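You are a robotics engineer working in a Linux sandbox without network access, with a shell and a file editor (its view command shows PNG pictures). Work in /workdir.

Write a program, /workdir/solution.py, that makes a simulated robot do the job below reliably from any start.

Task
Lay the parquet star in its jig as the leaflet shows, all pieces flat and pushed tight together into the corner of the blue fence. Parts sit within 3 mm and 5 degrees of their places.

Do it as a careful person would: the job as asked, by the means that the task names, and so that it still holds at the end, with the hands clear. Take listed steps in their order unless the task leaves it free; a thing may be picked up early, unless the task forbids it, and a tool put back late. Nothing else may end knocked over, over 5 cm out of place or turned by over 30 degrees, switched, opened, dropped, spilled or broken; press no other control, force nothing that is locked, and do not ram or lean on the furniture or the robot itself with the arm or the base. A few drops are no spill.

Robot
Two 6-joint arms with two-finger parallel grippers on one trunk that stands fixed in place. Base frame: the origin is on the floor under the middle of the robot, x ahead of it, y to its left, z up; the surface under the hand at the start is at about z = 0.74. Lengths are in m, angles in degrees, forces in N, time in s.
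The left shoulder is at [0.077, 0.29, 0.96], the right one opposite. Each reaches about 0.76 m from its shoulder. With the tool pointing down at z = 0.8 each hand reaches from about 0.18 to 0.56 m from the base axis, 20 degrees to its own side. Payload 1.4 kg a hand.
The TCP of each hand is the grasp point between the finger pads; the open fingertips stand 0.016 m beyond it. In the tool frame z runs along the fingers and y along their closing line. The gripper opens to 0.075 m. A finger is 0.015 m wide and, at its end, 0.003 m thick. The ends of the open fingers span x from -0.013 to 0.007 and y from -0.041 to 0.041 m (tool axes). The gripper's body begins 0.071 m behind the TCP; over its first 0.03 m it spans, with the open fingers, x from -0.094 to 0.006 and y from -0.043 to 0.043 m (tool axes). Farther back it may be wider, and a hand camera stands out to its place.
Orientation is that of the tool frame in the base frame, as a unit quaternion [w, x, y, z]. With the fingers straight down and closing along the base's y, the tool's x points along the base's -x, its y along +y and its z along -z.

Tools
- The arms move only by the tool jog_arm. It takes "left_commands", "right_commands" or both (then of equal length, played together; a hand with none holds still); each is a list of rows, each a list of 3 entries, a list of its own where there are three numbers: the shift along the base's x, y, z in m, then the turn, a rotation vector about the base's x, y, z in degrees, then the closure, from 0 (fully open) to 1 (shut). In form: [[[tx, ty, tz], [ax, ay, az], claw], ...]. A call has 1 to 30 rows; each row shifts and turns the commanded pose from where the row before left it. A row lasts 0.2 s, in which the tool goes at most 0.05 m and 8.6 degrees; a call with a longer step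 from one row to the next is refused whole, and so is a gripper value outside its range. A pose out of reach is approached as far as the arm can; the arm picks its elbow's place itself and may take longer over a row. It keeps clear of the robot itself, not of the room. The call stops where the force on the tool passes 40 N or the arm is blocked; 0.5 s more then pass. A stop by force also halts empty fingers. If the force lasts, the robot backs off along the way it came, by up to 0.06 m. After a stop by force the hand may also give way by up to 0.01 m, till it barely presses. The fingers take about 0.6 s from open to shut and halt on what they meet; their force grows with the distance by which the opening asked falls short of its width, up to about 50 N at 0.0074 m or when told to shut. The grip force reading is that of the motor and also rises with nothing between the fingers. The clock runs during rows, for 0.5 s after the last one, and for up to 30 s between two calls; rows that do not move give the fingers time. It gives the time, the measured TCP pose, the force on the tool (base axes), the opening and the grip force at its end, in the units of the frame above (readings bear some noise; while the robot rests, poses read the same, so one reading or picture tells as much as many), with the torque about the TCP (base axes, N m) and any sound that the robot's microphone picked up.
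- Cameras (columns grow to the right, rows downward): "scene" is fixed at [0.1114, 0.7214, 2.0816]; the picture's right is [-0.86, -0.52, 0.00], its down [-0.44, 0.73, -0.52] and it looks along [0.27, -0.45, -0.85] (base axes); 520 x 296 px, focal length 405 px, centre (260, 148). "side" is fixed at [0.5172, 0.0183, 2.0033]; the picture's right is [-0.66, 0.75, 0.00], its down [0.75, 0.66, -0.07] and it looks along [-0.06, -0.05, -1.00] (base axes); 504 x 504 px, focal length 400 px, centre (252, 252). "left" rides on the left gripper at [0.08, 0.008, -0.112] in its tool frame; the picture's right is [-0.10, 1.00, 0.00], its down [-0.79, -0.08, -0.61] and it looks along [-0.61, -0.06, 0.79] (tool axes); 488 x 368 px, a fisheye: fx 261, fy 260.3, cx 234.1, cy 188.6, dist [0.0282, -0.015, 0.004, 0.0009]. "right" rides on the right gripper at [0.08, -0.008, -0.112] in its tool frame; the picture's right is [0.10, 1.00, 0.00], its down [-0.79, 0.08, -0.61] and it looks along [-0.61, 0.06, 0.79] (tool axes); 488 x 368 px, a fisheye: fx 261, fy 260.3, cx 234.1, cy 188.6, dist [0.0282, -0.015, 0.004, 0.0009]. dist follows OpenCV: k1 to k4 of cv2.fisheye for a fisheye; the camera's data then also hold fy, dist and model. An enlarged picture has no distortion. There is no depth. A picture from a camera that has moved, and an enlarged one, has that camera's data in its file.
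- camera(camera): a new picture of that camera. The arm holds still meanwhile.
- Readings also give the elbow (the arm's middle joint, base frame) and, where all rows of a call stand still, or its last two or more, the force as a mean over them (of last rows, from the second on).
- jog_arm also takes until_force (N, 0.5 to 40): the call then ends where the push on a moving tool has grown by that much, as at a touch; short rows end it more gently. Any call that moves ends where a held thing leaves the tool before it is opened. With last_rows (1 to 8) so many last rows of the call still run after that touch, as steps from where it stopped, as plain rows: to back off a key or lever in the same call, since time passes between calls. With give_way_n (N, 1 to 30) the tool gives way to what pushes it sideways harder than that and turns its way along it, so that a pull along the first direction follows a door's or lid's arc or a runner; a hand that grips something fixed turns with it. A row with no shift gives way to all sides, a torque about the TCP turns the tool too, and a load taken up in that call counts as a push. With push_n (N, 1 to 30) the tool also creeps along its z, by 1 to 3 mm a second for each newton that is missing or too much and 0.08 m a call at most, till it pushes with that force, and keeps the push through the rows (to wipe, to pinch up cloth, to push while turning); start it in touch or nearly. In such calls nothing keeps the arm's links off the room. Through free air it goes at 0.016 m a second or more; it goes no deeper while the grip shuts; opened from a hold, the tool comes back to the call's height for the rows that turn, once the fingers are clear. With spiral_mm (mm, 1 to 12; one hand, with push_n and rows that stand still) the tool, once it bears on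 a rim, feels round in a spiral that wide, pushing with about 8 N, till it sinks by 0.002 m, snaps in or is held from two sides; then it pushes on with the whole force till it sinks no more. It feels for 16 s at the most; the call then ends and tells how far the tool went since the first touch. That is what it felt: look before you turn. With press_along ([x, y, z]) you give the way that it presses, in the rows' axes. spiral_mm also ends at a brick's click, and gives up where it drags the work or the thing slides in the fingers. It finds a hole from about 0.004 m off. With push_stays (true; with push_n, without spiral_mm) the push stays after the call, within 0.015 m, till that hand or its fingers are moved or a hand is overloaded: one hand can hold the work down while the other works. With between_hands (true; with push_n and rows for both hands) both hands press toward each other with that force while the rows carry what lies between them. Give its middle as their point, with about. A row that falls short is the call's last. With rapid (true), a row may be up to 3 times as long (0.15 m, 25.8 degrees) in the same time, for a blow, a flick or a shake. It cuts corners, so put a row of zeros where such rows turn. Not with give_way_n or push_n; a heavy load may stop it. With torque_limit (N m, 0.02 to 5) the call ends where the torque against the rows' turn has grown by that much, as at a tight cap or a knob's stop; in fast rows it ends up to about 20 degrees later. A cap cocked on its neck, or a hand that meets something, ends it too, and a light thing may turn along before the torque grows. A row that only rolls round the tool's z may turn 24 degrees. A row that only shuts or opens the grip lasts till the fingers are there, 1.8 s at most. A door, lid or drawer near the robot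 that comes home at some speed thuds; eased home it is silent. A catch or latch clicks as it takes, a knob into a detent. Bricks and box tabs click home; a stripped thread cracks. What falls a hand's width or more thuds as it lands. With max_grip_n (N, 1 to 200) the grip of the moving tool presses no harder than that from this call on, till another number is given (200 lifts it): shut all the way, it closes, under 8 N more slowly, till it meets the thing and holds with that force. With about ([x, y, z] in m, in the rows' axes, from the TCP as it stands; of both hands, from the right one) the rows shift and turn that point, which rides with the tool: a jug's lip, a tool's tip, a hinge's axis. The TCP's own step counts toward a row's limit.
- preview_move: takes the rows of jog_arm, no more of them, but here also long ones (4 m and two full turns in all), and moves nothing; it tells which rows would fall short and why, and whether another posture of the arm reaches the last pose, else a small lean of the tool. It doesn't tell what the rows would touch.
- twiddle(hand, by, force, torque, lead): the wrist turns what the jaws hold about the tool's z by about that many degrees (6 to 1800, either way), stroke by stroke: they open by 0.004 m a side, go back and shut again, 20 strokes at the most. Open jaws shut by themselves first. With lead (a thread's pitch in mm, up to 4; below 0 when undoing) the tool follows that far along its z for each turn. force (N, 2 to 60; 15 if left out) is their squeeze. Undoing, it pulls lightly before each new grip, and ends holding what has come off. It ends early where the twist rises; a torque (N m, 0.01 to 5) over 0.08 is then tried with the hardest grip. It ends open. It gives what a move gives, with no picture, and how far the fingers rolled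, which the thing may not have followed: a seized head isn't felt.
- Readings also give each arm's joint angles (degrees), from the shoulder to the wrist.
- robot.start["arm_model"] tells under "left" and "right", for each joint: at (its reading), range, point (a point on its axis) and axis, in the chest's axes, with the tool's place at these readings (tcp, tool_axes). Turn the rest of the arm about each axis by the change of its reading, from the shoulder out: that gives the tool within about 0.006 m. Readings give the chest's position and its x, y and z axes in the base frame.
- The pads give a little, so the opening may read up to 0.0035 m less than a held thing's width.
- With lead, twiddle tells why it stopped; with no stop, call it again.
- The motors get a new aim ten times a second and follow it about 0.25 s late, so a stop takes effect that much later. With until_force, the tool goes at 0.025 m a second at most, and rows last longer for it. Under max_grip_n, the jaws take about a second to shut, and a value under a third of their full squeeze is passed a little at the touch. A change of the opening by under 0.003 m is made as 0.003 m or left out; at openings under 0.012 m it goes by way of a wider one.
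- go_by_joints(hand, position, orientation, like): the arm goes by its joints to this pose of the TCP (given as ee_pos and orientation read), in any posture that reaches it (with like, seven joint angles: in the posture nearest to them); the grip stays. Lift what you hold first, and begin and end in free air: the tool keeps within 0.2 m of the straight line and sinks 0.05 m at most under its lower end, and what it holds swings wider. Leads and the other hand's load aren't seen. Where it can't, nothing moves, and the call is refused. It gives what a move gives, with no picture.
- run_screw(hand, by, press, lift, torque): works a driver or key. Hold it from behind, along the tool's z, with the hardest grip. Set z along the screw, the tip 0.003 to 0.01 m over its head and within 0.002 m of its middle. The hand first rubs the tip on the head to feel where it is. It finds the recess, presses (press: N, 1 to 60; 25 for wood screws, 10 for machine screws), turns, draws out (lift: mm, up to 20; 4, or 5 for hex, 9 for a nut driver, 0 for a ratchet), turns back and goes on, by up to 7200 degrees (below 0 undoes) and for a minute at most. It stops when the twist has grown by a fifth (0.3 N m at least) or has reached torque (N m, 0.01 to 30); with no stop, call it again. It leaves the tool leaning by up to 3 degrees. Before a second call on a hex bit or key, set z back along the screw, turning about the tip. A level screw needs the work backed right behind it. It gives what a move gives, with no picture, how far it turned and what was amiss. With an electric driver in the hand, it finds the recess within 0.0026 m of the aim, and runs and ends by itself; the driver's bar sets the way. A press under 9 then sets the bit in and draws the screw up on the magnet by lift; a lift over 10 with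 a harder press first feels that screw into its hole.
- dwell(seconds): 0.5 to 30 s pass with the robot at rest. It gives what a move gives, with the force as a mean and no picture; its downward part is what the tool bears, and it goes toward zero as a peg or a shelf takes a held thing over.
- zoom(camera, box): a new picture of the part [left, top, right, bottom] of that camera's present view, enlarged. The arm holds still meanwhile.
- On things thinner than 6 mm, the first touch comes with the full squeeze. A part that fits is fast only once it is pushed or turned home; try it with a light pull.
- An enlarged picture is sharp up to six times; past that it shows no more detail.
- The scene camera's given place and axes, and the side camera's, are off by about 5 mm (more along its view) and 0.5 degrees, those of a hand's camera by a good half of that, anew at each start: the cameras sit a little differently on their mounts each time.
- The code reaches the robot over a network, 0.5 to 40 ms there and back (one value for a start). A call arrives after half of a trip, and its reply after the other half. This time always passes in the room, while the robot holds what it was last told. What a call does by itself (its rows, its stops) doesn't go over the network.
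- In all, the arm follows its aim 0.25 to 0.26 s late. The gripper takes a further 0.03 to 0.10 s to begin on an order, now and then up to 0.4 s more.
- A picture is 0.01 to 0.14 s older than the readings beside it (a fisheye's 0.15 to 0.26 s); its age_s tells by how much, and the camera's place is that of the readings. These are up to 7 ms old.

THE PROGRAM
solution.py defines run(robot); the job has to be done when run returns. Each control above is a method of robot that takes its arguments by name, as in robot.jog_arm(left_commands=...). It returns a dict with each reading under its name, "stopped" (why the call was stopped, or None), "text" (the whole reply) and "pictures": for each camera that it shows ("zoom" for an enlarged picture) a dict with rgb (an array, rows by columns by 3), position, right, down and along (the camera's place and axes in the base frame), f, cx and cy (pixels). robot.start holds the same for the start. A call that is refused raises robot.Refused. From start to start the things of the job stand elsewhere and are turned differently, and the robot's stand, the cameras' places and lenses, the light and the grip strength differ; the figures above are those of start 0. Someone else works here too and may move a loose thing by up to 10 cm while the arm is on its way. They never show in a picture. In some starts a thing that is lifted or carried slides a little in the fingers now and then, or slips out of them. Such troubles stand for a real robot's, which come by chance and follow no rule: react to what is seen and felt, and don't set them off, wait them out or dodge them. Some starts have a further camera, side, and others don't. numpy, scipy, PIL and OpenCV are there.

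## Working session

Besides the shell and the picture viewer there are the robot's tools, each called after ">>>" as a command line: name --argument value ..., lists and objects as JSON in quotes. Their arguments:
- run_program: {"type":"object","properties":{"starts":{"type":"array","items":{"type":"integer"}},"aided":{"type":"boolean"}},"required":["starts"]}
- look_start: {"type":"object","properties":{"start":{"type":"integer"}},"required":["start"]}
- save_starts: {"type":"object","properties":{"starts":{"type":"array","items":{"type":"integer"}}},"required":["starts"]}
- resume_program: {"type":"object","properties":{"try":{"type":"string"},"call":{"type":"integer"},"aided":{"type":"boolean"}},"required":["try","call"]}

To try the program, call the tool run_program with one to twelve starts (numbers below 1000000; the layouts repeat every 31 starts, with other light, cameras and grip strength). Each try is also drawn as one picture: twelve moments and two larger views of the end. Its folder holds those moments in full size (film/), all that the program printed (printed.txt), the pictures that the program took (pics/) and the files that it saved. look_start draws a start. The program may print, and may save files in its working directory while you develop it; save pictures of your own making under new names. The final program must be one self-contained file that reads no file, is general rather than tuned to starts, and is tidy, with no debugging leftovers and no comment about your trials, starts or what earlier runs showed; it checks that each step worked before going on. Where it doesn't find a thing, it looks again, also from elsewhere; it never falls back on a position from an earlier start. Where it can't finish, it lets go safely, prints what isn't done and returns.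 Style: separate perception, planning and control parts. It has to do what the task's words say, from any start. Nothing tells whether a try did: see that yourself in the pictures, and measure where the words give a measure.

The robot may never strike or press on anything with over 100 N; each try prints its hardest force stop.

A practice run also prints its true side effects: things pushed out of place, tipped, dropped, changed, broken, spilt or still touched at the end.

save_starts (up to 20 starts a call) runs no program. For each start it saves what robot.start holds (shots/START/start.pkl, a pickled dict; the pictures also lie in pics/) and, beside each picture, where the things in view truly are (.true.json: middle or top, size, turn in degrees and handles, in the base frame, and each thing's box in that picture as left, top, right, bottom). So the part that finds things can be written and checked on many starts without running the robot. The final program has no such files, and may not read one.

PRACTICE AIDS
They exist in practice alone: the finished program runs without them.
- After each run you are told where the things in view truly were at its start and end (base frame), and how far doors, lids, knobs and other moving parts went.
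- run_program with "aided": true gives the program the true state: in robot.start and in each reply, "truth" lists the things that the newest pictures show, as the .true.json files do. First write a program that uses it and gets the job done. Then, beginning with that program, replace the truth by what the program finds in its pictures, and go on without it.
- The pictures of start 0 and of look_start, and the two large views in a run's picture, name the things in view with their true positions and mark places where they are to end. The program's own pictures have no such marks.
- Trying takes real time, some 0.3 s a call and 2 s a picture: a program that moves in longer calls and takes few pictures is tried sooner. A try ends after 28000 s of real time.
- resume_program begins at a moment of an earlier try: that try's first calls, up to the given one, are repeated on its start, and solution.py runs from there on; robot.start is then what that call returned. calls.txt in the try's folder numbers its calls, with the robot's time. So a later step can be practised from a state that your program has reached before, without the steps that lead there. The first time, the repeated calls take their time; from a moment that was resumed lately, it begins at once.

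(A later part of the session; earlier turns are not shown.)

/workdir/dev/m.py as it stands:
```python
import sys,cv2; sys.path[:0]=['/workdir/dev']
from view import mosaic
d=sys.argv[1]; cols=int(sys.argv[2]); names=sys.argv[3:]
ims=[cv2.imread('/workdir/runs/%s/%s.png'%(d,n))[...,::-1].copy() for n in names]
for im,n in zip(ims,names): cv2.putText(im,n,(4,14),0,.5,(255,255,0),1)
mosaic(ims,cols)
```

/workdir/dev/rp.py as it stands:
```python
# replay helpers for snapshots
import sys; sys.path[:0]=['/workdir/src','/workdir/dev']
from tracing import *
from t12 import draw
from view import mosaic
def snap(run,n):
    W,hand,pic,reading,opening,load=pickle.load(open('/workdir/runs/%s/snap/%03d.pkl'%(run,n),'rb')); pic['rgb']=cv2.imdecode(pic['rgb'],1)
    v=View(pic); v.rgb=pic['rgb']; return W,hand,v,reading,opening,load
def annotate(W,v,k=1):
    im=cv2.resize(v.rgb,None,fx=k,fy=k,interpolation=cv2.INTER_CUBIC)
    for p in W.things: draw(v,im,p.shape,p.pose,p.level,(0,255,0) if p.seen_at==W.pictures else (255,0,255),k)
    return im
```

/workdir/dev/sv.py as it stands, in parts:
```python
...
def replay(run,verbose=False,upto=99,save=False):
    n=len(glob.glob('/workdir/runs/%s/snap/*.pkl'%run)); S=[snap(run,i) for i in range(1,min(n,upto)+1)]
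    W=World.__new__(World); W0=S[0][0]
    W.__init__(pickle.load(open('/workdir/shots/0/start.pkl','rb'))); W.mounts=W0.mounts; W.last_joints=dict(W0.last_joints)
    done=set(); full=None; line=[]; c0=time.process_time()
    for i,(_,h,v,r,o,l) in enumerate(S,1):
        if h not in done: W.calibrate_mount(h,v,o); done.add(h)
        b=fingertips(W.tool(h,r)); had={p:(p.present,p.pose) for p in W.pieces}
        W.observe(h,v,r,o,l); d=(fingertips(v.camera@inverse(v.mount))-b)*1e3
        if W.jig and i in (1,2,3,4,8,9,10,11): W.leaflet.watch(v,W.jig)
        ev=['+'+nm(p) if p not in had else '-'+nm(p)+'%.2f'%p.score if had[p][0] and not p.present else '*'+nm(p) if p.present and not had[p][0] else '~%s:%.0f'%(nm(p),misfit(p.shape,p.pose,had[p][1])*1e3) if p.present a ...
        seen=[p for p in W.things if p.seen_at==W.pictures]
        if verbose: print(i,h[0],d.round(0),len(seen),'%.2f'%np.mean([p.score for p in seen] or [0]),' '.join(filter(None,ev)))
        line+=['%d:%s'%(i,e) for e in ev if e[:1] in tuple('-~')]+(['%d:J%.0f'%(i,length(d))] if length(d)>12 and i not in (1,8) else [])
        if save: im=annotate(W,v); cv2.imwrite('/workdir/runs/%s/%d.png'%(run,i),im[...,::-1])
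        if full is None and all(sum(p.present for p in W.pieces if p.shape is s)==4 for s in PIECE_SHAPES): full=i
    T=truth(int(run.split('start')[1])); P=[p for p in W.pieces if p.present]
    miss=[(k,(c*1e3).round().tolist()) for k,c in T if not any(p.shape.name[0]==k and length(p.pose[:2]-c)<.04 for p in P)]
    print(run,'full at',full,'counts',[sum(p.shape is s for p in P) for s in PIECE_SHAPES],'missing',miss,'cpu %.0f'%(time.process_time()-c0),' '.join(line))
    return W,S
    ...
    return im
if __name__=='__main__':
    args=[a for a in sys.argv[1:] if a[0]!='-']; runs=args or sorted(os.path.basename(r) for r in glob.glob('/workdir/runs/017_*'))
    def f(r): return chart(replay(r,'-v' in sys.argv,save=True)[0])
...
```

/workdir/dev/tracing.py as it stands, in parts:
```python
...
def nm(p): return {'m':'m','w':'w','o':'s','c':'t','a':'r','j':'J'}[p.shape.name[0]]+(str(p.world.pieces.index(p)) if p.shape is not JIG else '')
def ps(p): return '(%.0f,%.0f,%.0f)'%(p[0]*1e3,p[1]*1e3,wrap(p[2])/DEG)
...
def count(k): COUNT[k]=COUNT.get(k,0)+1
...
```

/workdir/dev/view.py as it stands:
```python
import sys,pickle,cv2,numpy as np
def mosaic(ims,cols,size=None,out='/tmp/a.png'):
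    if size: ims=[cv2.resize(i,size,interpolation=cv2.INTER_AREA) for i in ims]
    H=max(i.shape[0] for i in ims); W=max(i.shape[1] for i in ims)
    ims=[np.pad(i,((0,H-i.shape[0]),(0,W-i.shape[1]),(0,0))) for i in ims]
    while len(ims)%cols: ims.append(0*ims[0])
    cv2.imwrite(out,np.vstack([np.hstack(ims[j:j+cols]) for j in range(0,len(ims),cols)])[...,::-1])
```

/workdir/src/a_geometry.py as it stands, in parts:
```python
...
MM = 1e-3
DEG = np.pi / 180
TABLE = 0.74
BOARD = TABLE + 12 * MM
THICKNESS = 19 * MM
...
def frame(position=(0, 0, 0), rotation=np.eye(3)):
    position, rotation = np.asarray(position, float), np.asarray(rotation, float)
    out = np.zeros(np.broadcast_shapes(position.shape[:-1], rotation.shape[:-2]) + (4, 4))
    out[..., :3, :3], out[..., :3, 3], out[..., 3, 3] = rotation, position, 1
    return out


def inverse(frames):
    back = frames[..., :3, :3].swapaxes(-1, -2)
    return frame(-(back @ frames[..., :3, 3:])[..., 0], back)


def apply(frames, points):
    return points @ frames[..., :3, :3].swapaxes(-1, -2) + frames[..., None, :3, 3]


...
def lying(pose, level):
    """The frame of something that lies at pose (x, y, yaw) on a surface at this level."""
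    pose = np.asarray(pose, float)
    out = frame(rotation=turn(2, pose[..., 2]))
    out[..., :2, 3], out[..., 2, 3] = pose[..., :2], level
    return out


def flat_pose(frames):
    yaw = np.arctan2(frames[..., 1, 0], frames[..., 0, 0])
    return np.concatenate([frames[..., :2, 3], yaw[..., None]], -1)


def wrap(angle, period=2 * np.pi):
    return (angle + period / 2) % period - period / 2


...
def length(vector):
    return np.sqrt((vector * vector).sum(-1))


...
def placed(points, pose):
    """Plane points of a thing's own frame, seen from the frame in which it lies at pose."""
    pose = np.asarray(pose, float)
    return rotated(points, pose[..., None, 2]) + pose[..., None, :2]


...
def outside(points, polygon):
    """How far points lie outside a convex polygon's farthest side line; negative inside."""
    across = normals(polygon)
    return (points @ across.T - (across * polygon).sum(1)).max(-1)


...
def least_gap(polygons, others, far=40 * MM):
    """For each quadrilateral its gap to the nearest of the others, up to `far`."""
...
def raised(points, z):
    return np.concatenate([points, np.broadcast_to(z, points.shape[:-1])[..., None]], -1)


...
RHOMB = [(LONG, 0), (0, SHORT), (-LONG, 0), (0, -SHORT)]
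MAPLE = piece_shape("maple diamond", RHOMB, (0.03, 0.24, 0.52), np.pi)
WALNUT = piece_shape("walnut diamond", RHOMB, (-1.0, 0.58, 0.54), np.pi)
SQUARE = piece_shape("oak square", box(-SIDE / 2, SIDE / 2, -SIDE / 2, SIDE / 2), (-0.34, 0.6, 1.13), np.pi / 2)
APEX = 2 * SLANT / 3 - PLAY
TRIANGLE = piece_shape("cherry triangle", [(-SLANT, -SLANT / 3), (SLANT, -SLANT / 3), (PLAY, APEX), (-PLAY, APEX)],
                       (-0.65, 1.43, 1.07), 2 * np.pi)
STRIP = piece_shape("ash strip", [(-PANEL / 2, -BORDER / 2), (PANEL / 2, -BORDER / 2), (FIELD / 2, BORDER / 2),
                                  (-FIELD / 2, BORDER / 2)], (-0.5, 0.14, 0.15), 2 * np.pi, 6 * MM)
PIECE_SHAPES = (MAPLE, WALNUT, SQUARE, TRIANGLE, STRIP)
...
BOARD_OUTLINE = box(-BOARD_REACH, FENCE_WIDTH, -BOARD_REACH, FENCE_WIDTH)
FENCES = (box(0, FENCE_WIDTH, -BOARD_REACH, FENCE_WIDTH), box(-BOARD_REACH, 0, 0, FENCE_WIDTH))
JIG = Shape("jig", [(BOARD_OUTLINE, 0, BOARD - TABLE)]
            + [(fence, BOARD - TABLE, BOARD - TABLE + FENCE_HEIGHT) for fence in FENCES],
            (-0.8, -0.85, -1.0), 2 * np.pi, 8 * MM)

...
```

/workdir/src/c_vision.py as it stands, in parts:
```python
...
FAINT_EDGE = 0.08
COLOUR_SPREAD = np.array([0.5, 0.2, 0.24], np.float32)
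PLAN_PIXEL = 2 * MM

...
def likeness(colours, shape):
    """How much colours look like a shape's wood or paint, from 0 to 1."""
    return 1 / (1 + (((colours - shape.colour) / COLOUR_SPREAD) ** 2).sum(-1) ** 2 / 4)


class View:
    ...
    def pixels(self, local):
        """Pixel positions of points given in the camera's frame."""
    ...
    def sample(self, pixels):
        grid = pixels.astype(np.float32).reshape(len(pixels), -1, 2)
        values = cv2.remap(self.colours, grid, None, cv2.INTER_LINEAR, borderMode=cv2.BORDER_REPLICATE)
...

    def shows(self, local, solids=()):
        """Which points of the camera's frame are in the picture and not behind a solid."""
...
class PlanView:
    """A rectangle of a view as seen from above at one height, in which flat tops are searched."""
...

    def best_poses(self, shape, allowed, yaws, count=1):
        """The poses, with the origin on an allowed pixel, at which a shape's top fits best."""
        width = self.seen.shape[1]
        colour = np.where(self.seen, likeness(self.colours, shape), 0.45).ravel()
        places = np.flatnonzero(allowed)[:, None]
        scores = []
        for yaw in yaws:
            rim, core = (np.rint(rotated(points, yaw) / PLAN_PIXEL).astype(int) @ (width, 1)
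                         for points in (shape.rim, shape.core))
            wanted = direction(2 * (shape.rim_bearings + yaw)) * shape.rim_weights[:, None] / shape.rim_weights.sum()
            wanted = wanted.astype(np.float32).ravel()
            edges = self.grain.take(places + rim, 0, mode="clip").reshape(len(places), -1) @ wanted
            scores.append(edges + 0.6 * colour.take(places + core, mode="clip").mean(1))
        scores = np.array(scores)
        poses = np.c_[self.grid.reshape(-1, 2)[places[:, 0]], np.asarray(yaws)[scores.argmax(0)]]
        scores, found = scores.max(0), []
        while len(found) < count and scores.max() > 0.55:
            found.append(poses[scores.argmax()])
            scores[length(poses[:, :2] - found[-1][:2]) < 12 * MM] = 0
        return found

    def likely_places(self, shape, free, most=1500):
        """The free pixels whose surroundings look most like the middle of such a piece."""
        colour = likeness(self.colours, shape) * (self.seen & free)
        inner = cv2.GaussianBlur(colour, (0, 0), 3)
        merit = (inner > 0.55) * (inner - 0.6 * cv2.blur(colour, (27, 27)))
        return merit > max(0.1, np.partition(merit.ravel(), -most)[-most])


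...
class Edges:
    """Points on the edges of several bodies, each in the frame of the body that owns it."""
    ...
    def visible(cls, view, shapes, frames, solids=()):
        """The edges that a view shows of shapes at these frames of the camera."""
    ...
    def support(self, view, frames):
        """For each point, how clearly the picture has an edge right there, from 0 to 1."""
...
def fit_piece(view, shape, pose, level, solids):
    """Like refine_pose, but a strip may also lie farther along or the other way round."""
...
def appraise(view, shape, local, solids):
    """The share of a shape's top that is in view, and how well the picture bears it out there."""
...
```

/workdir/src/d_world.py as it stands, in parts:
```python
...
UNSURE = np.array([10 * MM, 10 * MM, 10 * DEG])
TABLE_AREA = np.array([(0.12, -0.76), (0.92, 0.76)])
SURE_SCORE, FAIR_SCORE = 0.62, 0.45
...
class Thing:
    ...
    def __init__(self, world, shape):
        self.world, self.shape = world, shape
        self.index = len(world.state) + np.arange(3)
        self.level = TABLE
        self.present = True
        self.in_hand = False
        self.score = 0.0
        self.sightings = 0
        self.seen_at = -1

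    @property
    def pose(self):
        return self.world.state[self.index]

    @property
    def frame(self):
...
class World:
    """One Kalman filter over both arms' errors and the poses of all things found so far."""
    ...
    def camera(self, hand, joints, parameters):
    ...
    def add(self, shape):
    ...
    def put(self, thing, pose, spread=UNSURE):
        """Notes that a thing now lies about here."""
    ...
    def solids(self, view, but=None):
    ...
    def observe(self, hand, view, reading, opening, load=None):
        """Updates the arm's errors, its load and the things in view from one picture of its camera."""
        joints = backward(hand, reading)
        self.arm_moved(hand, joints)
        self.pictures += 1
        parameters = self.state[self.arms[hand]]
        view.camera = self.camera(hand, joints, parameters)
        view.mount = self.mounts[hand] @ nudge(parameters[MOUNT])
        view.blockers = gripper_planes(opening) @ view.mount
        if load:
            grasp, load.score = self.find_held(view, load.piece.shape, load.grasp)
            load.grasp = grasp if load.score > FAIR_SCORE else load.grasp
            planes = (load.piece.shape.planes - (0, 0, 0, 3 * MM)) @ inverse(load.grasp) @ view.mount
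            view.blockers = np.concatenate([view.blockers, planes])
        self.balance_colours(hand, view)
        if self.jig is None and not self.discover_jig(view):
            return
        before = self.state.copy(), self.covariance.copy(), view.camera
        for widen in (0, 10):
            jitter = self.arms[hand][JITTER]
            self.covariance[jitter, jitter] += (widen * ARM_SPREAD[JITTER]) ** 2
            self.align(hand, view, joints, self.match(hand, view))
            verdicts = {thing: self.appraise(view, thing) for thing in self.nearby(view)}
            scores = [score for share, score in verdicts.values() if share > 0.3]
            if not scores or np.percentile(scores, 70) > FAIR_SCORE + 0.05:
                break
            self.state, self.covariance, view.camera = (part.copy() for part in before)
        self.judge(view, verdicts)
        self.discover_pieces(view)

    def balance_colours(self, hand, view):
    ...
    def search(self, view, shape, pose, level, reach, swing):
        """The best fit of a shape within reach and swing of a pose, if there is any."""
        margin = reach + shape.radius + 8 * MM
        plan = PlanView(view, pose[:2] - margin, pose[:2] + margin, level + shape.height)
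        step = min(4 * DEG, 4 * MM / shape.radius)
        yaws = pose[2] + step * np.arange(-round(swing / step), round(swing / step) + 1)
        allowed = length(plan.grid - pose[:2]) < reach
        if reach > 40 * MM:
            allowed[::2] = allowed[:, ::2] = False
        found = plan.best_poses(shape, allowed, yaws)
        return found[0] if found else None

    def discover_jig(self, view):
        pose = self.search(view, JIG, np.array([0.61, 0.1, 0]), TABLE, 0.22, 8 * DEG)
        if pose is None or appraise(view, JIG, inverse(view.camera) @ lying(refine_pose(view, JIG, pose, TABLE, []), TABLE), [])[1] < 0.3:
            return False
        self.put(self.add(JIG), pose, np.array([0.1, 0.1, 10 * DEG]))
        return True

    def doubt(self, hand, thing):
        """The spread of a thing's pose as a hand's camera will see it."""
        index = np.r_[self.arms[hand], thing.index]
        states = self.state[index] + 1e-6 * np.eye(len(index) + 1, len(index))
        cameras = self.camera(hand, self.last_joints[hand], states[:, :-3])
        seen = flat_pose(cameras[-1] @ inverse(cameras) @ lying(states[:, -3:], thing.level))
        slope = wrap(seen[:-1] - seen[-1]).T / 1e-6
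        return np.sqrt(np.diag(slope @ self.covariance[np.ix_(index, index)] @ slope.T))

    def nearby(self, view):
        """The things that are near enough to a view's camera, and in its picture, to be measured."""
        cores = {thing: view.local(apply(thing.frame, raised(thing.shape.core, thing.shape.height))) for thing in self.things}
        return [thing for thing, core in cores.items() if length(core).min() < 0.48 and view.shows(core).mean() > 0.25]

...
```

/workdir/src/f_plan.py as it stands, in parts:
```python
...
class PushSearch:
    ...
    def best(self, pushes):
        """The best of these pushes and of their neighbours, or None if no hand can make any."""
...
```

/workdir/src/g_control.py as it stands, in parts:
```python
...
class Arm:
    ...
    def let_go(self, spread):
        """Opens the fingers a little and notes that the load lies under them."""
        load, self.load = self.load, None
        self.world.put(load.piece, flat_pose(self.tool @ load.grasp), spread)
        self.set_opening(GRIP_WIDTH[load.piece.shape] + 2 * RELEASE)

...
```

View /tmp/a.png

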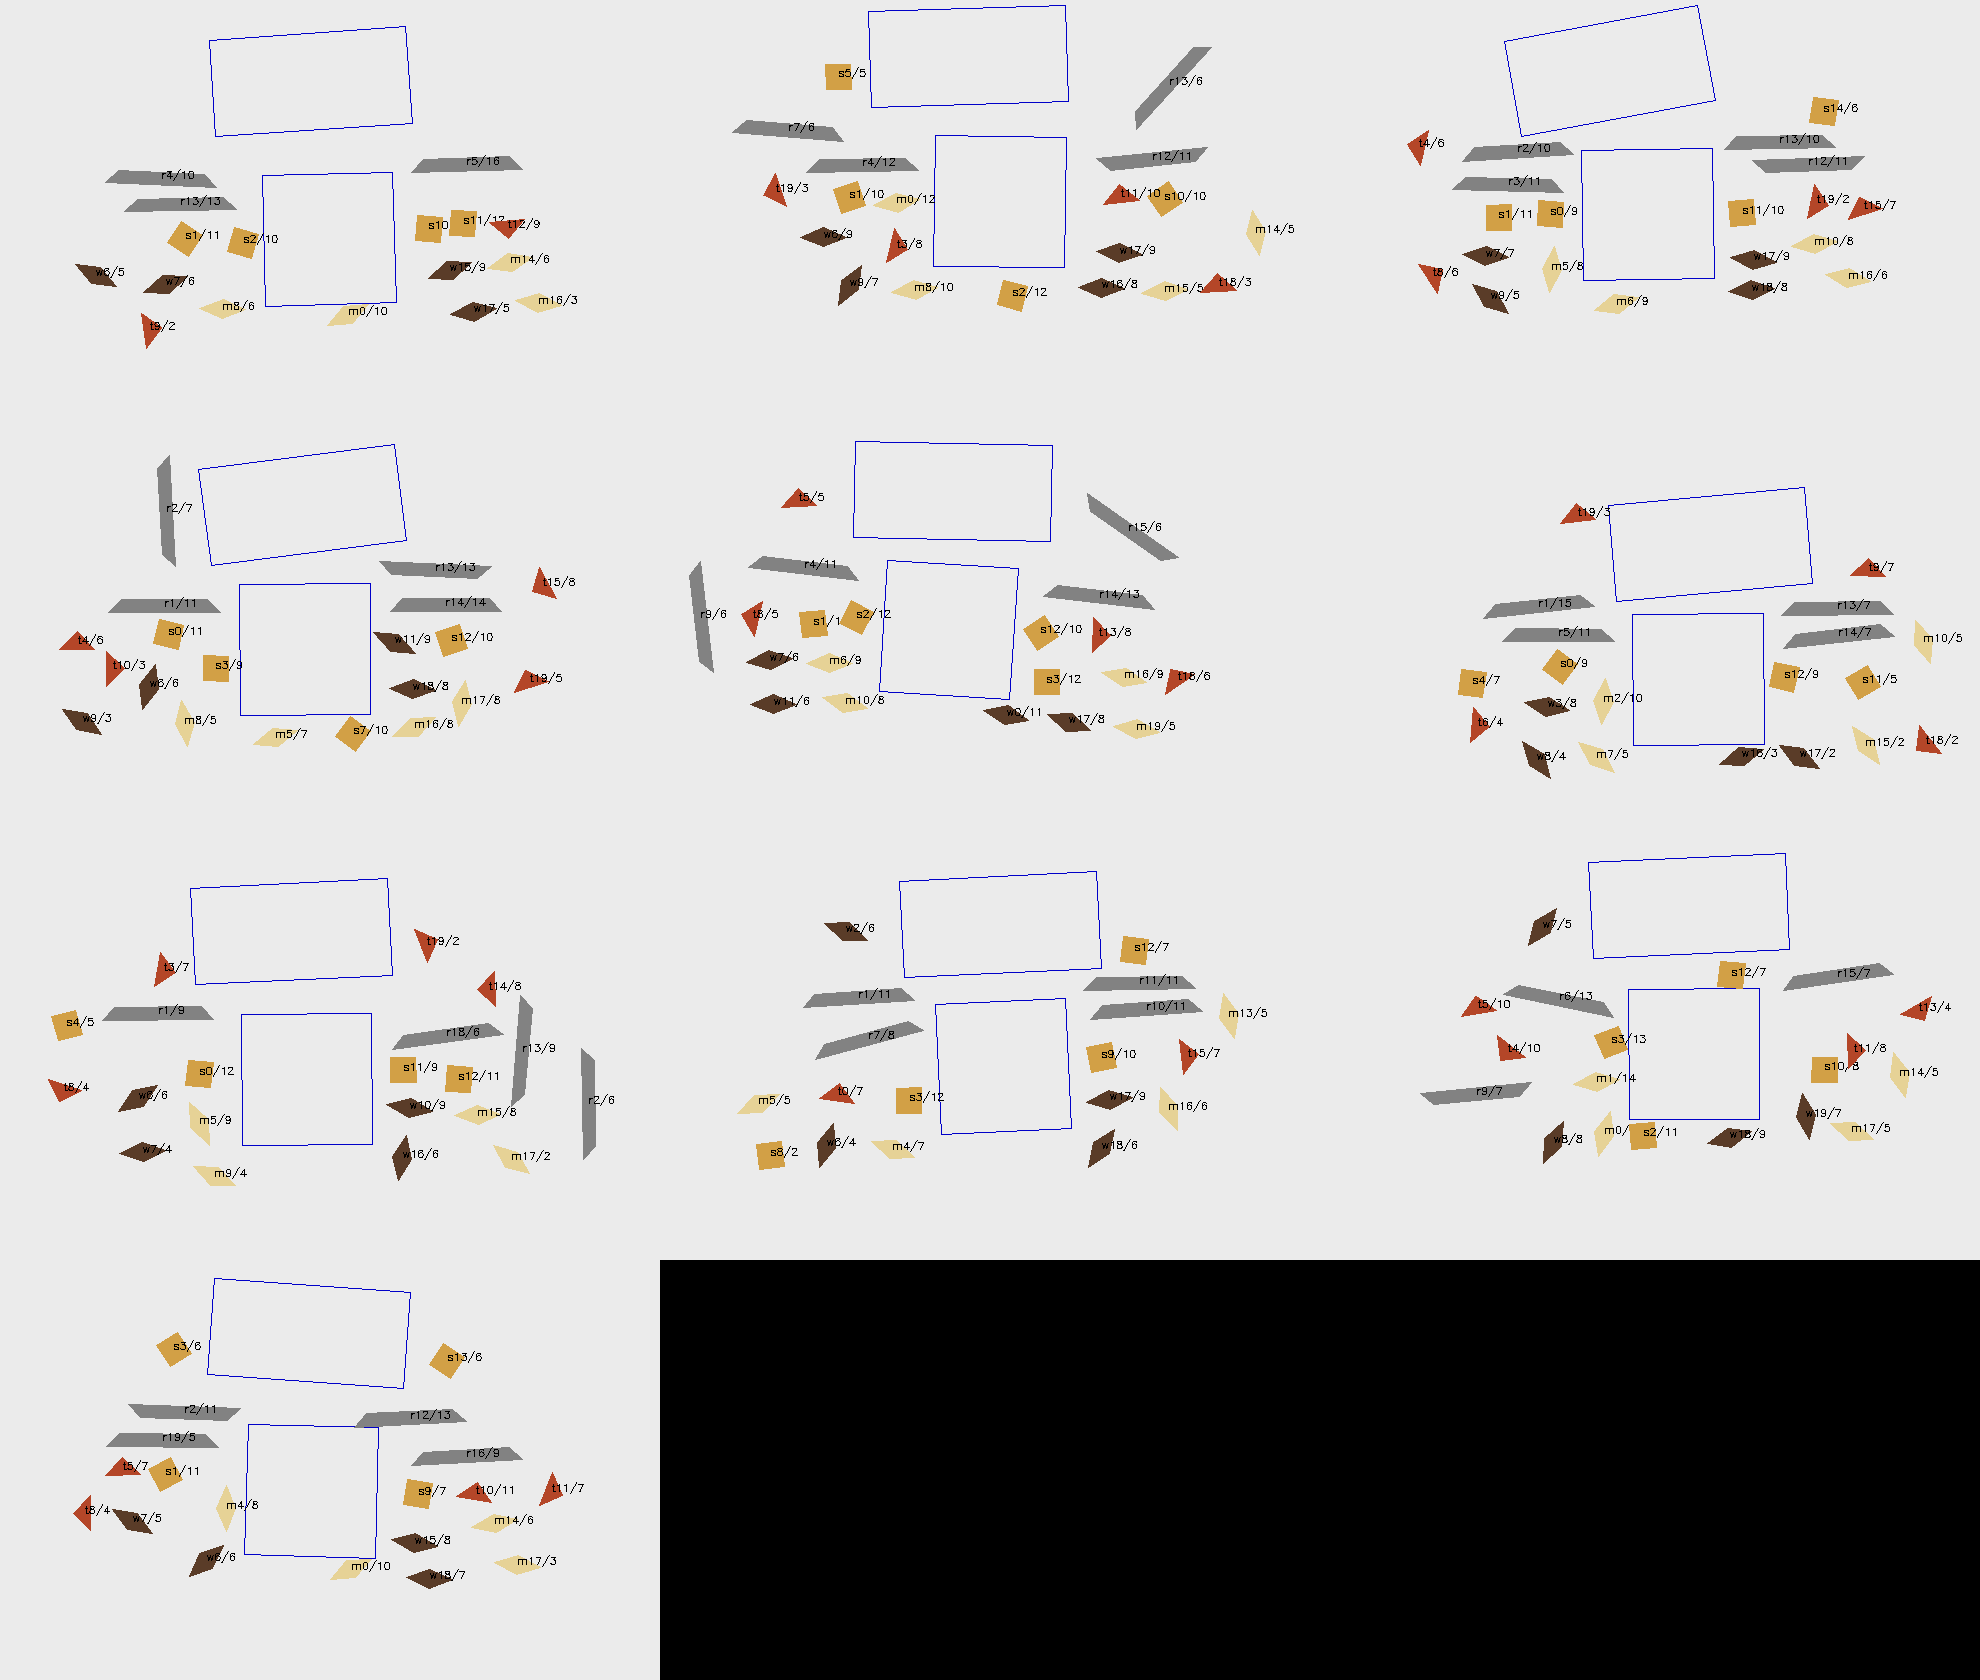

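```bash
cd /workdir; python dev/m.py 017_start33 4 1 2 3 4 5 8 9 10 11 12 19 28; cd dev; python sv.py 017_start33 -v; cd ..; python dev/m.py 017_start33 4 1 2 3 4 5 8 9 10 11 12 19 28
```

```text
1 l [-8.  5. -0.] 6 0.83 +m0 +s1 +s2 +r3 +r4
2 l [-25.  -1.  -0.] 3 0.65 ~r3:31 ~r4:24
3 l [ 0. -0.  0.] 0 0.00 
4 l [ 8. -0.  0.] 6 0.77 +r5
5 l [4. 0. 1.] 9 0.84 ~r3:19 +w6 +w7
6 l [-1. -1.  1.] 9 0.79 ~r3:27 +m8
7 l [-0.  1.  2.] 7 0.76 +t9
8 r [-7.  2. -1.] 8 0.83 ~r5:623 +s10 +s11 +t12 +r13
9 r [-3.  3. -0.] 4 0.75 
10 r [1. 3. 0.] 2 0.83 
11 r [2. 0. 2.] 6 0.76 
12 r [3. 0. 0.] 9 0.85 +m14 +w15
13 r [0. 1. 3.] 9 0.81 +m16 +w17
14 r [1. 0. 1.] 7 0.82 
15 r [ 2. -1.  1.] 8 0.87 
16 r [1. 1. 0.] 6 0.84 
17 r [-0. -3.  1.] 7 0.86 
18 r [-1. -1. -0.] 4 0.90 
19 r [-0.  1. -0.] 2 0.87 
20 r [-0.  0.  0.] 2 0.79 
21 r [ 0.  2. -0.] 7 0.83 
22 r [ 2. -2. -0.] 9 0.85 
23 l [ 3. -1. -1.] 5 0.78 
24 l [-1. -3.  1.] 5 0.87 
25 l [ -7.  -2. -11.] 4 0.84 
26 l [-2.  1. -1.] 3 0.86 
27 l [1. 1. 1.] 2 0.74 
28 l [ 0. -1.  0.] 1 0.63 
29 l [ 1. -1. -1.] 6 0.80 
30 l [0. 1. 1.] 12 0.80 ~r13:619
017_start33 full at None counts [4, 4, 4, 2, 4] missing [('c', [774.0, 312.0]), ('c', [694.0, -406.0]), ('a', [572.0, -299.0])] cpu 10 2:~r3:31 2:~r4:24 2:J25 5:~r3:19 6:~r3:27 8:~r5:623 25:J13 30:~r13:619
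```

View /tmp/a.png

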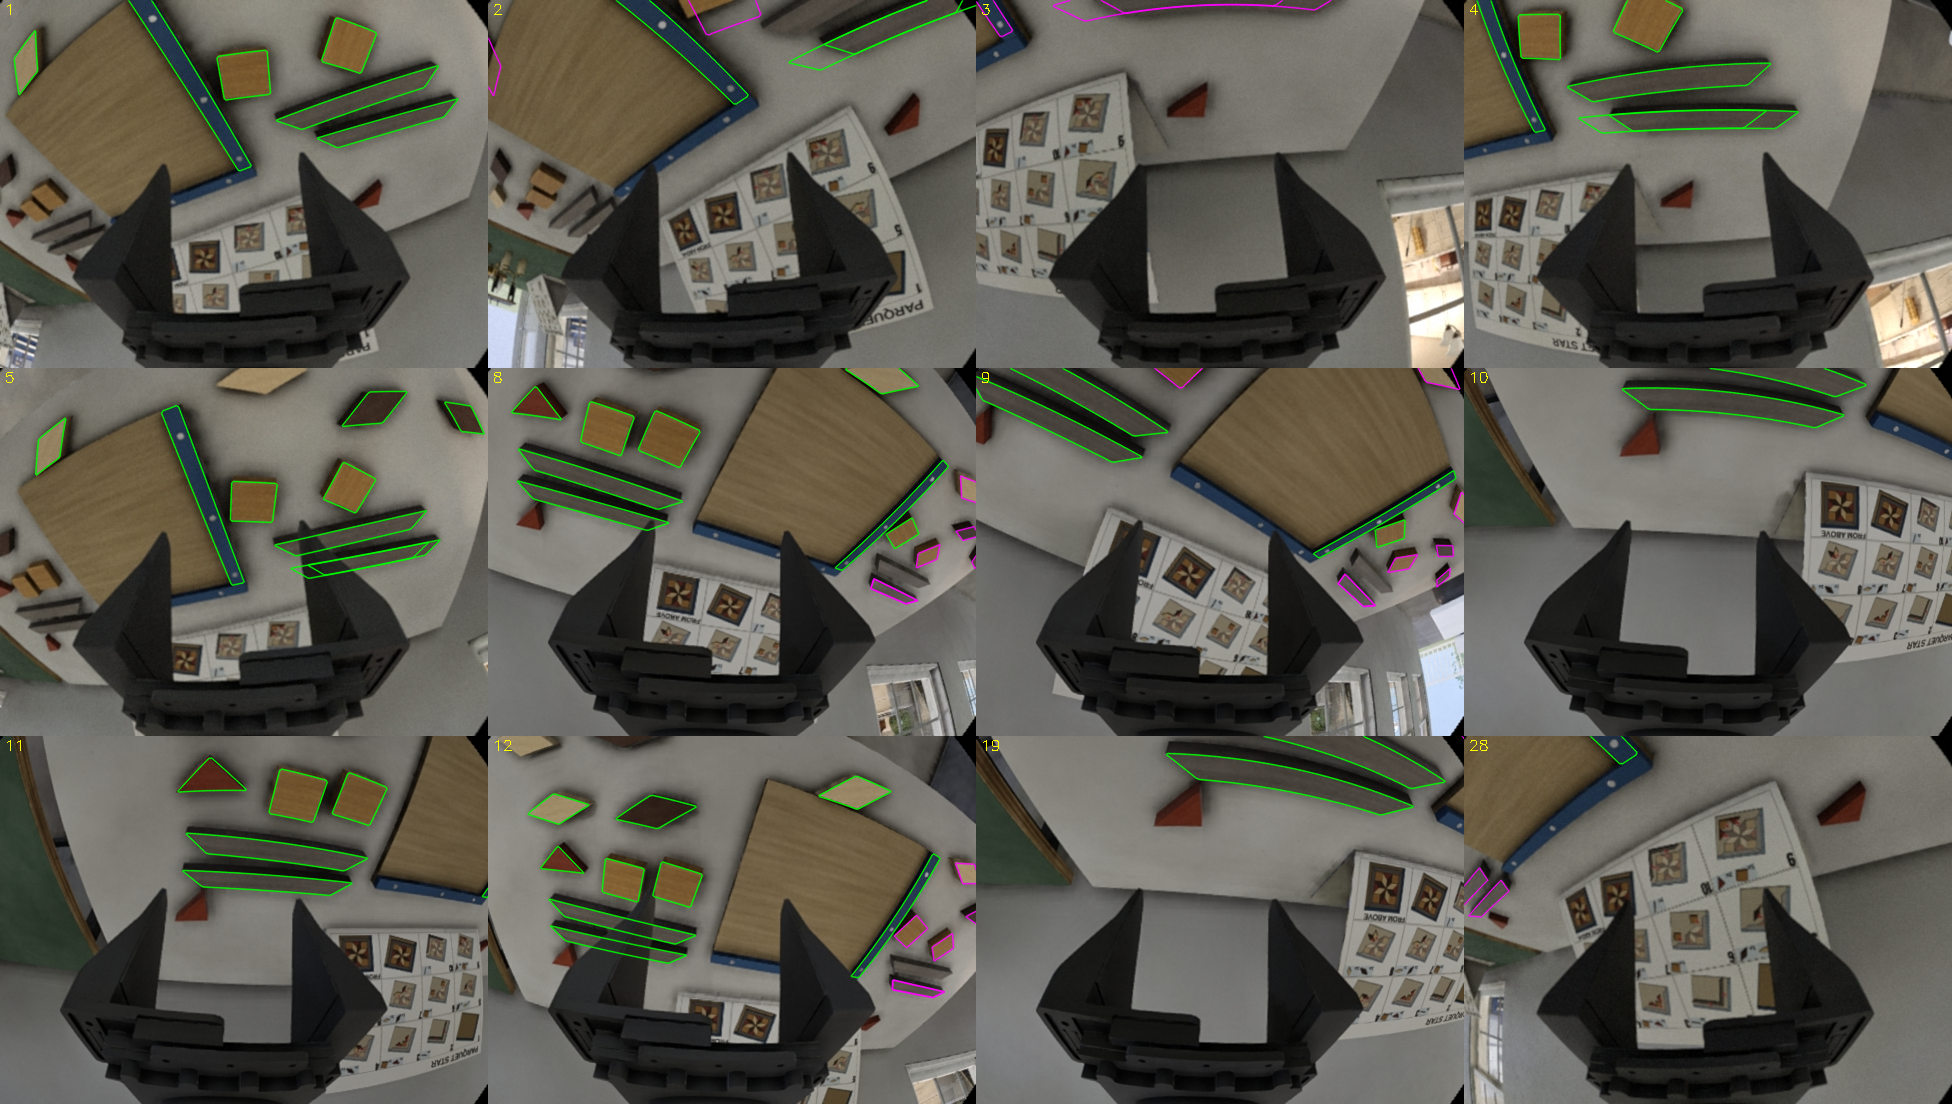

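```bash
cd /workdir/dev; cat > t28.py <<'EOF'
from rp import *
import sv
for run,n,at in (('017_start33',10,(.694,-.406)),('017_start33',19,(.694,-.406)),('017_start33',4,(.774,.312)),('017_start33',28,(.774,.312)),('017_start56',12,(.471,-.459)),('017_start56',4,(.651,.433))):
    W,S=sv.replay(run,upto=n); v=S[-1][2]; at=np.array(at); shape=TRIANGLE
    plan=PlanView(v,at-.1,at+.1,TABLE+THICKNESS); places=plan.likely_places(shape,np.ones(plan.seen.shape,bool)); print(' places',places.sum())
    for pose in plan.best_poses(shape,length(plan.grid-at)<.05,np.arange(0,6.28,.1),2):
        p=fit_piece(v,shape,pose,TABLE,W.solids(v)); L=inverse(v.camera)@lying(p,TABLE); a=appraise(v,shape,L,[])
        E=Edges.visible(v,[shape],[L],[]); s=E.support(v,[L]); top=E.points[:,2]>.01
        c=v.sample(v.pixels(apply(L,raised(shape.core,.019))))
        print('  ',ps(pose),ps(p),np.round(a,2).tolist(),'top %.2f bottom %.2f'%(s[top].mean(),s[~top].mean()),np.median(c,0).astype(float).round(2).tolist(),'like %.2f'%likeness(c,shape).mean())
    print('  board gaps',[(nm(p),round(gap(p.outline,placed(BOARD_OUTLINE,W.jig.pose))*1e3,1)) for p in W.pieces if gap(p.outline,placed(BOARD_OUTLINE,W.jig.pose))<.01])
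EOF
python t28.py 2>&1 | grep -v "full at"
```

```text
 places 0
   (690,-400,-39) (688,-400,-37) [1.0, 0.49] top 0.88 bottom 0.62 [-0.94, 1.7, 1.19] like 0.41
   (678,-398,-33) (681,-401,-37) [1.0, 0.27] top 0.67 bottom 0.08 [-0.93, 1.67, 1.16] like 0.40
  board gaps [('m0', np.float64(1.2))]
 places 0
   (690,-400,-39) (690,-401,-38) [1.0, 0.48] top 0.89 bottom 0.49 [-0.91, 1.72, 1.2] like 0.44
   (678,-400,-33) (677,-403,-37) [1.0, 0.27] top 0.68 bottom 0.17 [-1.07, 1.48, 0.88] like 0.33
  board gaps [('m0', np.float64(1.6))]
 places 21
   (742,316,-51) (744,315,-53) [1.0, 0.59] top 0.83 bottom 0.22 [-0.93, 1.54, 1.05] like 0.79
   (730,318,-51) (730,317,-53) [1.0, 0.39] top 0.78 bottom 0.42 [-1.37, 1.57, 1.04] like 0.35
  board gaps [('m0', np.float64(-6.7))]
 places 0
   (746,320,-56) (746,318,-55) [1.0, 0.51] top 0.88 bottom 0.10 [-1.02, 1.65, 1.13] like 0.55
   (734,322,-39) (734,323,-36) [1.0, 0.2] top 0.38 bottom 0.19 [-0.97, 1.54, 1.02] like 0.37
  board gaps [('m0', np.float64(1.7))]
 places 308
   (507,-425,-177) (508,-427,-174) [1.0, 0.89] top 0.93 bottom 0.85 [-0.75, 1.53, 1.06] like 0.95
   (495,-423,-39) (492,-421,-39) [1.0, 0.41] top 0.74 bottom 0.01 [-0.8, 1.49, 1.0] like 0.55
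  board gaps []
 places 26
   (643,481,-131) (642,482,-130) [1.0, 0.29] top 0.54 bottom 0.34 [-0.88, 1.72, 1.2] like 0.39
   (631,477,-137) (630,480,-134) [1.0, 0.34] top 0.72 bottom 0.09 [-0.92, 1.51, 1.03] like 0.57
  board gaps []
```

```bash
cd /workdir/dev; cat > t29.py <<'EOF'
from rp import *
import sv,glob
import multiprocessing as mp
def f(run):
    out=[]; orig=World.judge
    def judge(self,view,verdicts):
        orig(self,view,verdicts)
        for t in verdicts:
            L=inverse(view.camera)@t.frame; so=self.solids(view,but=t); core=apply(L,raised(t.shape.core,t.shape.height)); seen=view.shows(core,so)
            E=Edges.visible(view,[t.shape],[L],so)
            if seen.mean()>.5 and len(E.points)>10:
                s=E.support(view,[L]); top=E.points[:,2]>t.shape.height-1e-4
                if top.any() and s[top].mean()>.6:
                    sight=t.frame[:3,3]-view.camera[:3,3]
                    out.append((t.shape.name[0],*np.median(view.sample(view.pixels(core[seen])),0),s[top].mean(),s[~top].mean() if (~top).any() else np.nan,length(sight),np.arccos(-sight[2]/length(sight))/DEG))
    World.judge=judge; sv.replay(run); World.judge=orig; return out
if __name__=='__main__':
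    runs=sorted(os.path.basename(r) for r in glob.glob('/workdir/runs/017_*'))
    with mp.Pool(2) as p: R=p.map(f,runs,1)
    pickle.dump(R,open('/tmp/cols.pkl','wb'))
EOF
python t29.py >/dev/null; cat > t30.py <<'EOF'
import pickle,numpy as np,cv2
np.set_printoptions(precision=2,suppress=True,linewidth=200)
R=sum(pickle.load(open('/tmp/cols.pkl','rb')),[])
im=np.full((600,1400,3),255,np.uint8)
for k,col in zip('mwocaj',[(0,200,200),(0,40,90),(0,140,255),(0,0,255),(100,100,100),(255,0,0)]):
    A=np.array([r[1:] for r in R if r[0]==k]); print(k,len(A),'med',np.median(A[:,:3],0),'sd',A[:,:3].std(0),'top/bottom',np.nanpercentile(A[:,3],[5,50]),np.nanpercentile(A[:,4],[5,50]))
    w,V=np.linalg.eigh(np.cov(A[:,:3].T)); print('    ',np.sqrt(w),V[:,2],V[:,1])
    for a in A:
        cv2.circle(im,(int(280+a[1]*200),int(330-a[2]*200)),2,col,-1); cv2.circle(im,(int(950+(a[1]+a[2])/2*200),int(150-a[0]*250)),2,col,-1)
cv2.circle(im,(280,330),6,(0,0,0)); cv2.circle(im,(950,150),6,(0,0,0)); cv2.imwrite('/tmp/a.png',im)
EOF
python t30.py
```

```text
m 214 med [-0.02  0.26  0.52] sd [0.07 0.03 0.05] top/bottom [0.75 0.89] [0.52 0.87]
     [0.01 0.04 0.08] [-0.8   0.25  0.55] [0.6  0.46 0.66]
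w 207 med [-1.07  0.6   0.55] sd [0.11 0.06 0.08] top/bottom [0.79 0.92] [0.43 0.83]
     [0.02 0.07 0.13] [-0.75  0.43  0.5 ] [0.65 0.36 0.67]
o 289 med [-0.39  0.6   1.14] sd [0.07 0.04 0.1 ] top/bottom [0.68 0.89] [0.52 0.91]
     [0.01 0.05 0.12] [-0.43  0.29  0.86] [0.9  0.15 0.4 ]
c 161 med [-0.81  1.52  1.1 ] sd [0.07 0.09 0.07] top/bottom [0.67 0.88] [0.3  0.87]
     [0.03 0.05 0.12] [-0.49  0.69  0.53] [0.87 0.43 0.25]
a 279 med [-0.54  0.13  0.13] sd [0.07 0.01 0.03] top/bottom [0.65 0.85] [0.61 0.93]
     [0.01 0.02 0.07] [-0.98  0.08  0.2 ] [0.21 0.39 0.9 ]
j 121 med [-0.75 -0.8  -0.97] sd [0.06 0.06 0.06] top/bottom [0.64 0.78] [0.53 0.81]
     [0.02 0.06 0.09] [-0.12 -0.67 -0.73] [-0.99  0.09  0.08]
```

```bash
cd /workdir; python - <<'EOF'
import re
def sub(path, old, new, count=1):
    s=open(path).read(); assert s.count(old)>=1, (path, old[:60]); open(path,'w').write(s.replace(old,new,count))
A='src/a_geometry.py'; C='src/c_vision.py'; D='src/d_world.py'
sub(A,'(0.03, 0.24, 0.52)','(0.0, 0.25, 0.52)'); sub(A,'(-1.0, 0.58, 0.54)','(-1.03, 0.59, 0.54)'); sub(A,'(-0.34, 0.6, 1.13)','(-0.36, 0.6, 1.12)')
sub(A,'(-0.65, 1.43, 1.07)','(-0.76, 1.5, 1.09)'); sub(A,'(-0.5, 0.14, 0.15)','(-0.52, 0.13, 0.13)'); sub(A,'(-0.8, -0.85, -1.0)','(-0.75, -0.8, -0.97)')
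sub(C,'COLOUR_SPREAD = np.array([0.5, 0.2, 0.24], np.float32)\n','')
sub(C,'''    """How much colours look like a shape's wood or paint, from 0 to 1."""
    return 1 / (1 + (((colours - shape.colour) / COLOUR_SPREAD) ** 2).sum(-1) ** 2 / 4)
''','''    """How much colours look like a shape's wood or paint, from 0 to 1. Light and sheen change
    brightness and saturation more than hue."""
    saturation = length(shape.colour[1:])
    red, yellow = shape.colour[1:] / saturation
    spreads = np.array([[0.4], [0.11 + 0.2 * saturation], [0.13 + 0.05 * saturation]])
    measure = np.float32([(1, 0, 0), (0, red, yellow), (0, -yellow, red)] / spreads)
    return 1 / (1 + (((colours - shape.colour) @ measure.T) ** 2).sum(-1) ** 2 / 4)
''')
sub(C,'''    def best_poses(self, shape, allowed, yaws, count=1):
        """The poses, with the origin on an allowed pixel, at which a shape's top fits best."""''','''    def best_poses(self, shape, allowed, yaws, handicap=None):
        """Poses apart from each other, with the origin on an allowed pixel, at which a shape's top
        fits; the best comes first. handicap(poses) is taken off their scores."""''')
sub(C,'''        scores, found = scores.max(0), []
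        while len(found) < count and scores.max() > 0.55:
            found.append(poses[scores.argmax()])
            scores[length(poses[:, :2] - found[-1][:2]) < 12 * MM] = 0
        return found
''','''        scores = scores.max(0) - (handicap(poses) if handicap else 0)
        while scores.max() > 0.55:
            pose = poses[scores.argmax()]
            yield pose
            same = outside(poses[:, :2], placed(shape.outline, pose)) < 0
            scores[same & (abs(wrap(poses[:, 2] - pose[2], np.pi)) < 20 * DEG) | (length(poses[:, :2] - pose[:2]) < 8 * MM)] = 0
''')
sub(C,'''        merit = (inner > 0.55) * (inner - 0.6 * cv2.blur(colour, (27, 27)))
        return merit > max(0.1, np.partition(merit.ravel(), -most)[-most])
''','''        merit = (inner > 0.45) * (inner - 0.6 * cv2.blur(colour, (27, 27)))
        merit[::2, ::2] = merit[1::2, 1::2] = 0
        return merit > max(0.1, np.partition(merit.ravel(), -most)[-most])
''')
sub(D,'''        found = plan.best_poses(shape, allowed, yaws)
        return found[0] if found else None
''','''        return next(plan.best_poses(shape, allowed, yaws, lambda poses: 0.2 * (length(poses[:, :2] - pose[:2]) / reach) ** 2), None)
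''')
old=open(D).read(); i=old.index('    def doubt(self'); j=old.index('    def nearby(self')
sub(D,old[i:j],'''    def apparent_shift(self, hand, thing):
        """How a thing seems to shift for a hand's camera with each of that arm's errors."""
        index = self.arms[hand]
        cameras = self.camera(hand, self.last_joints[hand], self.state[index] + 1e-6 * np.eye(len(index) + 1, len(index)))
        seen = flat_pose(cameras[-1] @ inverse(cameras) @ thing.frame)
        return wrap(seen[:-1] - seen[-1]).T / 1e-6

    def doubt(self, hand, thing):
        """The spread of a thing's pose as a hand's camera will see it."""
        index, slope = np.r_[self.arms[hand], thing.index], np.c_[self.apparent_shift(hand, thing), np.eye(3)]
        return np.sqrt(np.diag(slope @ self.covariance[np.ix_(index, index)] @ slope.T))

    def put_by(self, hand, thing, pose, spread):
        """Notes where a hand has seen or left a thing; the pose shares that arm's errors."""
        self.put(thing, pose, spread)
        slope = -self.apparent_shift(hand, thing)
        shared = slope @ self.covariance[self.arms[hand]]
        own = np.diag(spread**2) + shared[:, self.arms[hand]] @ slope.T
        self.covariance[thing.index], self.covariance[:, thing.index] = shared, shared.T
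        self.covariance[np.ix_(thing.index, thing.index)] = own

''')
old=open(D).read(); i=old.index('    def judge(self')
sub(D,old[i:],'''    def judge(self, hand, view, verdicts):
        """Notes which things the view bears out, follows those that have shifted, drops those gone."""
        for thing, (share, score) in verdicts.items():
            ends_unsure = thing.shape is STRIP and thing.level == TABLE
            if thing is not self.jig and share > 0.5 and (ends_unsure or score < max(SURE_SCORE, thing.score - 0.15)):
                score = self.follow(hand, view, thing, score)
            if share > 0.3 and score > FAIR_SCORE:
                thing.sighted(score)
            elif share > 0.6 and thing is not self.jig:
                sight = view.camera[:3, 3] - thing.frame[:3, 3]
                plain_view = length(sight) < 0.36 and sight[2] > 0.6 * length(sight)
                thing.misses += (1 if plain_view else 0.4) * (1 if score < 0.3 or thing.sightings < 2 else 0.5)
                thing.present = thing.misses < 1

    def follow(self, hand, view, piece, score):
        """Moves a piece to a pose close by that fits the view clearly better; gives its score."""
        pose = self.search(view, piece.shape, piece.pose, piece.level, 16 * MM, 20 * DEG)
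        if pose is not None:
            solids = self.solids(view, but=piece)
            pose = fit_piece(view, piece.shape, pose, piece.level, solids)
            share, better = appraise(view, piece.shape, inverse(view.camera) @ lying(pose, piece.level), solids)
            if share > 0.4 and better > max(score + 0.08, FAIR_SCORE + 0.05):
                self.put_by(hand, piece, pose, UNSURE / 4)
                return better
        return score

    def discover_pieces(self, hand, view):
        """Searches the part of the view that no known thing explains for pieces."""
        eye, board = view.camera[:2, 3], placed(BOARD_OUTLINE, self.jig.pose)
        low, high = np.maximum(eye - 0.36, TABLE_AREA[0]), np.minimum(eye + 0.36, TABLE_AREA[1])
        for level in (TABLE, BOARD):
            if level == BOARD:
                low, high = np.maximum(low, board.min(0) - 0.04), np.minimum(high, board.max(0) + 0.04)
            if (high - low).min() < 0.06:
                continue
            plan = PlanView(view, low, high, level + THICKNESS)
            free = (outside(plan.grid, board) < 0) == (level == BOARD)
            free &= length(raised(plan.grid, level) - view.camera[:3, 3]) < 0.46
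            for piece in self.pieces:
                if piece.present:
                    free &= outside(plan.grid, piece.outline) > 2 * MM
            for shape in PIECE_SHAPES:
                self.discover(hand, view, plan, free, shape, level)

    def taken(self, level):
        """The outlines within which no further piece can lie at this level."""
        fixed = [BOARD_OUTLINE] if level == TABLE else FENCES
        return [placed(part, self.jig.pose) for part in fixed] + [piece.outline for piece in self.pieces if piece.present]

    def discover(self, hand, view, plan, free, shape, level):
        places = plan.likely_places(shape, free)
        if not places.any():
            return
        yaws, taken = np.arange(0, shape.period, min(6 * DEG, 6 * MM / shape.radius)), self.taken(level)
        candidates = []
        for pose in itertools.islice(plan.best_poses(
                shape, places, yaws, lambda poses: least_gap(placed(shape.outline, poses), taken) < -12 * MM), 8):
            pose = fit_piece(view, shape, pose, level, self.solids(view))
            share, score = appraise(view, shape, inverse(view.camera) @ lying(pose, level), self.solids(view))
            if share > 0.7 and score > SURE_SCORE:
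                candidates.append((score, pose))
        for score, pose in sorted(candidates, key=lambda candidate: -candidate[0]):
            if least_gap(placed(shape.outline, pose), self.taken(level)) > -7 * MM:
                piece = self.identify(shape, pose)
                self.put_by(hand, piece, pose, UNSURE / 3)
                piece.sighted(score)

    def identify(self, shape, pose):
        """The piece that has turned up at pose: the nearest that was lost, or else a new one."""
        lost = [piece for piece in self.pieces if piece.shape is shape and not piece.present and not piece.in_hand]
        return min(lost, key=lambda piece: length(piece.pose[:2] - pose[:2])) if lost else self.add(shape)
''')
sub(D,'''        self.judge(view, verdicts)
        self.discover_pieces(view)
''','''        else:
            verdicts = {thing: self.appraise(view, thing) for thing in self.nearby(view)}
        self.judge(hand, view, verdicts)
        self.discover_pieces(hand, view)
''')
sub(D,'''        self.sightings = 0
        self.seen_at = -1
''','''        self.sightings = 0
        self.misses = 0.0
        self.seen_at = -1

    def sighted(self, score):
        self.score, self.seen_at, self.misses = score, self.world.pictures, 0.0
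        self.sightings += 1
''')
sub(D,'self.put(self.add(JIG), pose, np.array([0.1, 0.1, 10 * DEG]))','self.put_by(hand, self.add(JIG), pose, UNSURE)')
sub(D,'def discover_jig(self, view)','def discover_jig(self, hand, view)'); sub(D,'self.discover_jig(view)','self.discover_jig(hand, view)')
sub('src/g_control.py','self.world.put(load.piece, flat_pose','self.world.put_by(self.hand, load.piece, flat_pose')
EOF
cd dev; time python sv.py
```

```text
real	1m16.210s
user	2m23.664s
sys	0m4.397s
```

```bash
cd /workdir/dev; sed -i "s/' '.join(line))/' '.join(line),flush=True)/; s/' '.join(filter(None,ev)))/' '.join(filter(None,ev)),flush=True)/; s/'%.2f'%p.score if had/'' if had/" sv.py; sed -i "s/'-'+nm(p)+'' if had/'-'+nm(p) if had/" sv.py; time python sv.py
```

```text
017_start33 full at 13 counts [4, 4, 4, 4, 4] missing [] cpu 14 8:~m0:15 8:~r4:16 8:~t5:21
017_start41 full at None counts [4, 4, 2, 4, 4] missing [('o', [792.0, 345.0]), ('o', [324.0, -32.0])] cpu 14 9:~m0:16 22:~t4:18 22:~w8:23 23:~m7:17 23:~w8:21 25:~r6:25 30:-s2 30:~w17:23
017_start46 full at 12 counts [4, 4, 4, 4, 5] missing [] cpu 14 
017_start48 full at 12 counts [4, 4, 4, 4, 5] missing [] cpu 15 
017_start50 full at 13 counts [4, 4, 4, 4, 5] missing [] cpu 15 2:~w0:16 2:~s3:21 2:~r4:21
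017_start53 full at 27 counts [4, 4, 4, 4, 4] missing [] cpu 15 7:~s0:16 7:~r1:19 7:~r2:21 8:~m3:21 11:~s0:20 11:~r1:22 11:~r2:24 11:~w4:16 11:~s5:16 11:~m7:16 12:J13 13:~t11:19
017_start54 full at 14 counts [4, 4, 4, 4, 4] missing [] cpu 15 
017_start56 full at 13 counts [4, 4, 4, 4, 4] missing [] cpu 14 2:~r1:16 2:~r2:24 3:~r1:20
017_start60 full at 13 counts [4, 4, 4, 4, 4] missing [] cpu 14 4:~t2:18 4:~r4:22 4:~s5:18
017_start58 full at 12 counts [4, 4, 4, 4, 4] missing [] cpu 15 18:-t14
real	1m15.823s
user	2m24.197s
sys	0m4.207s
```

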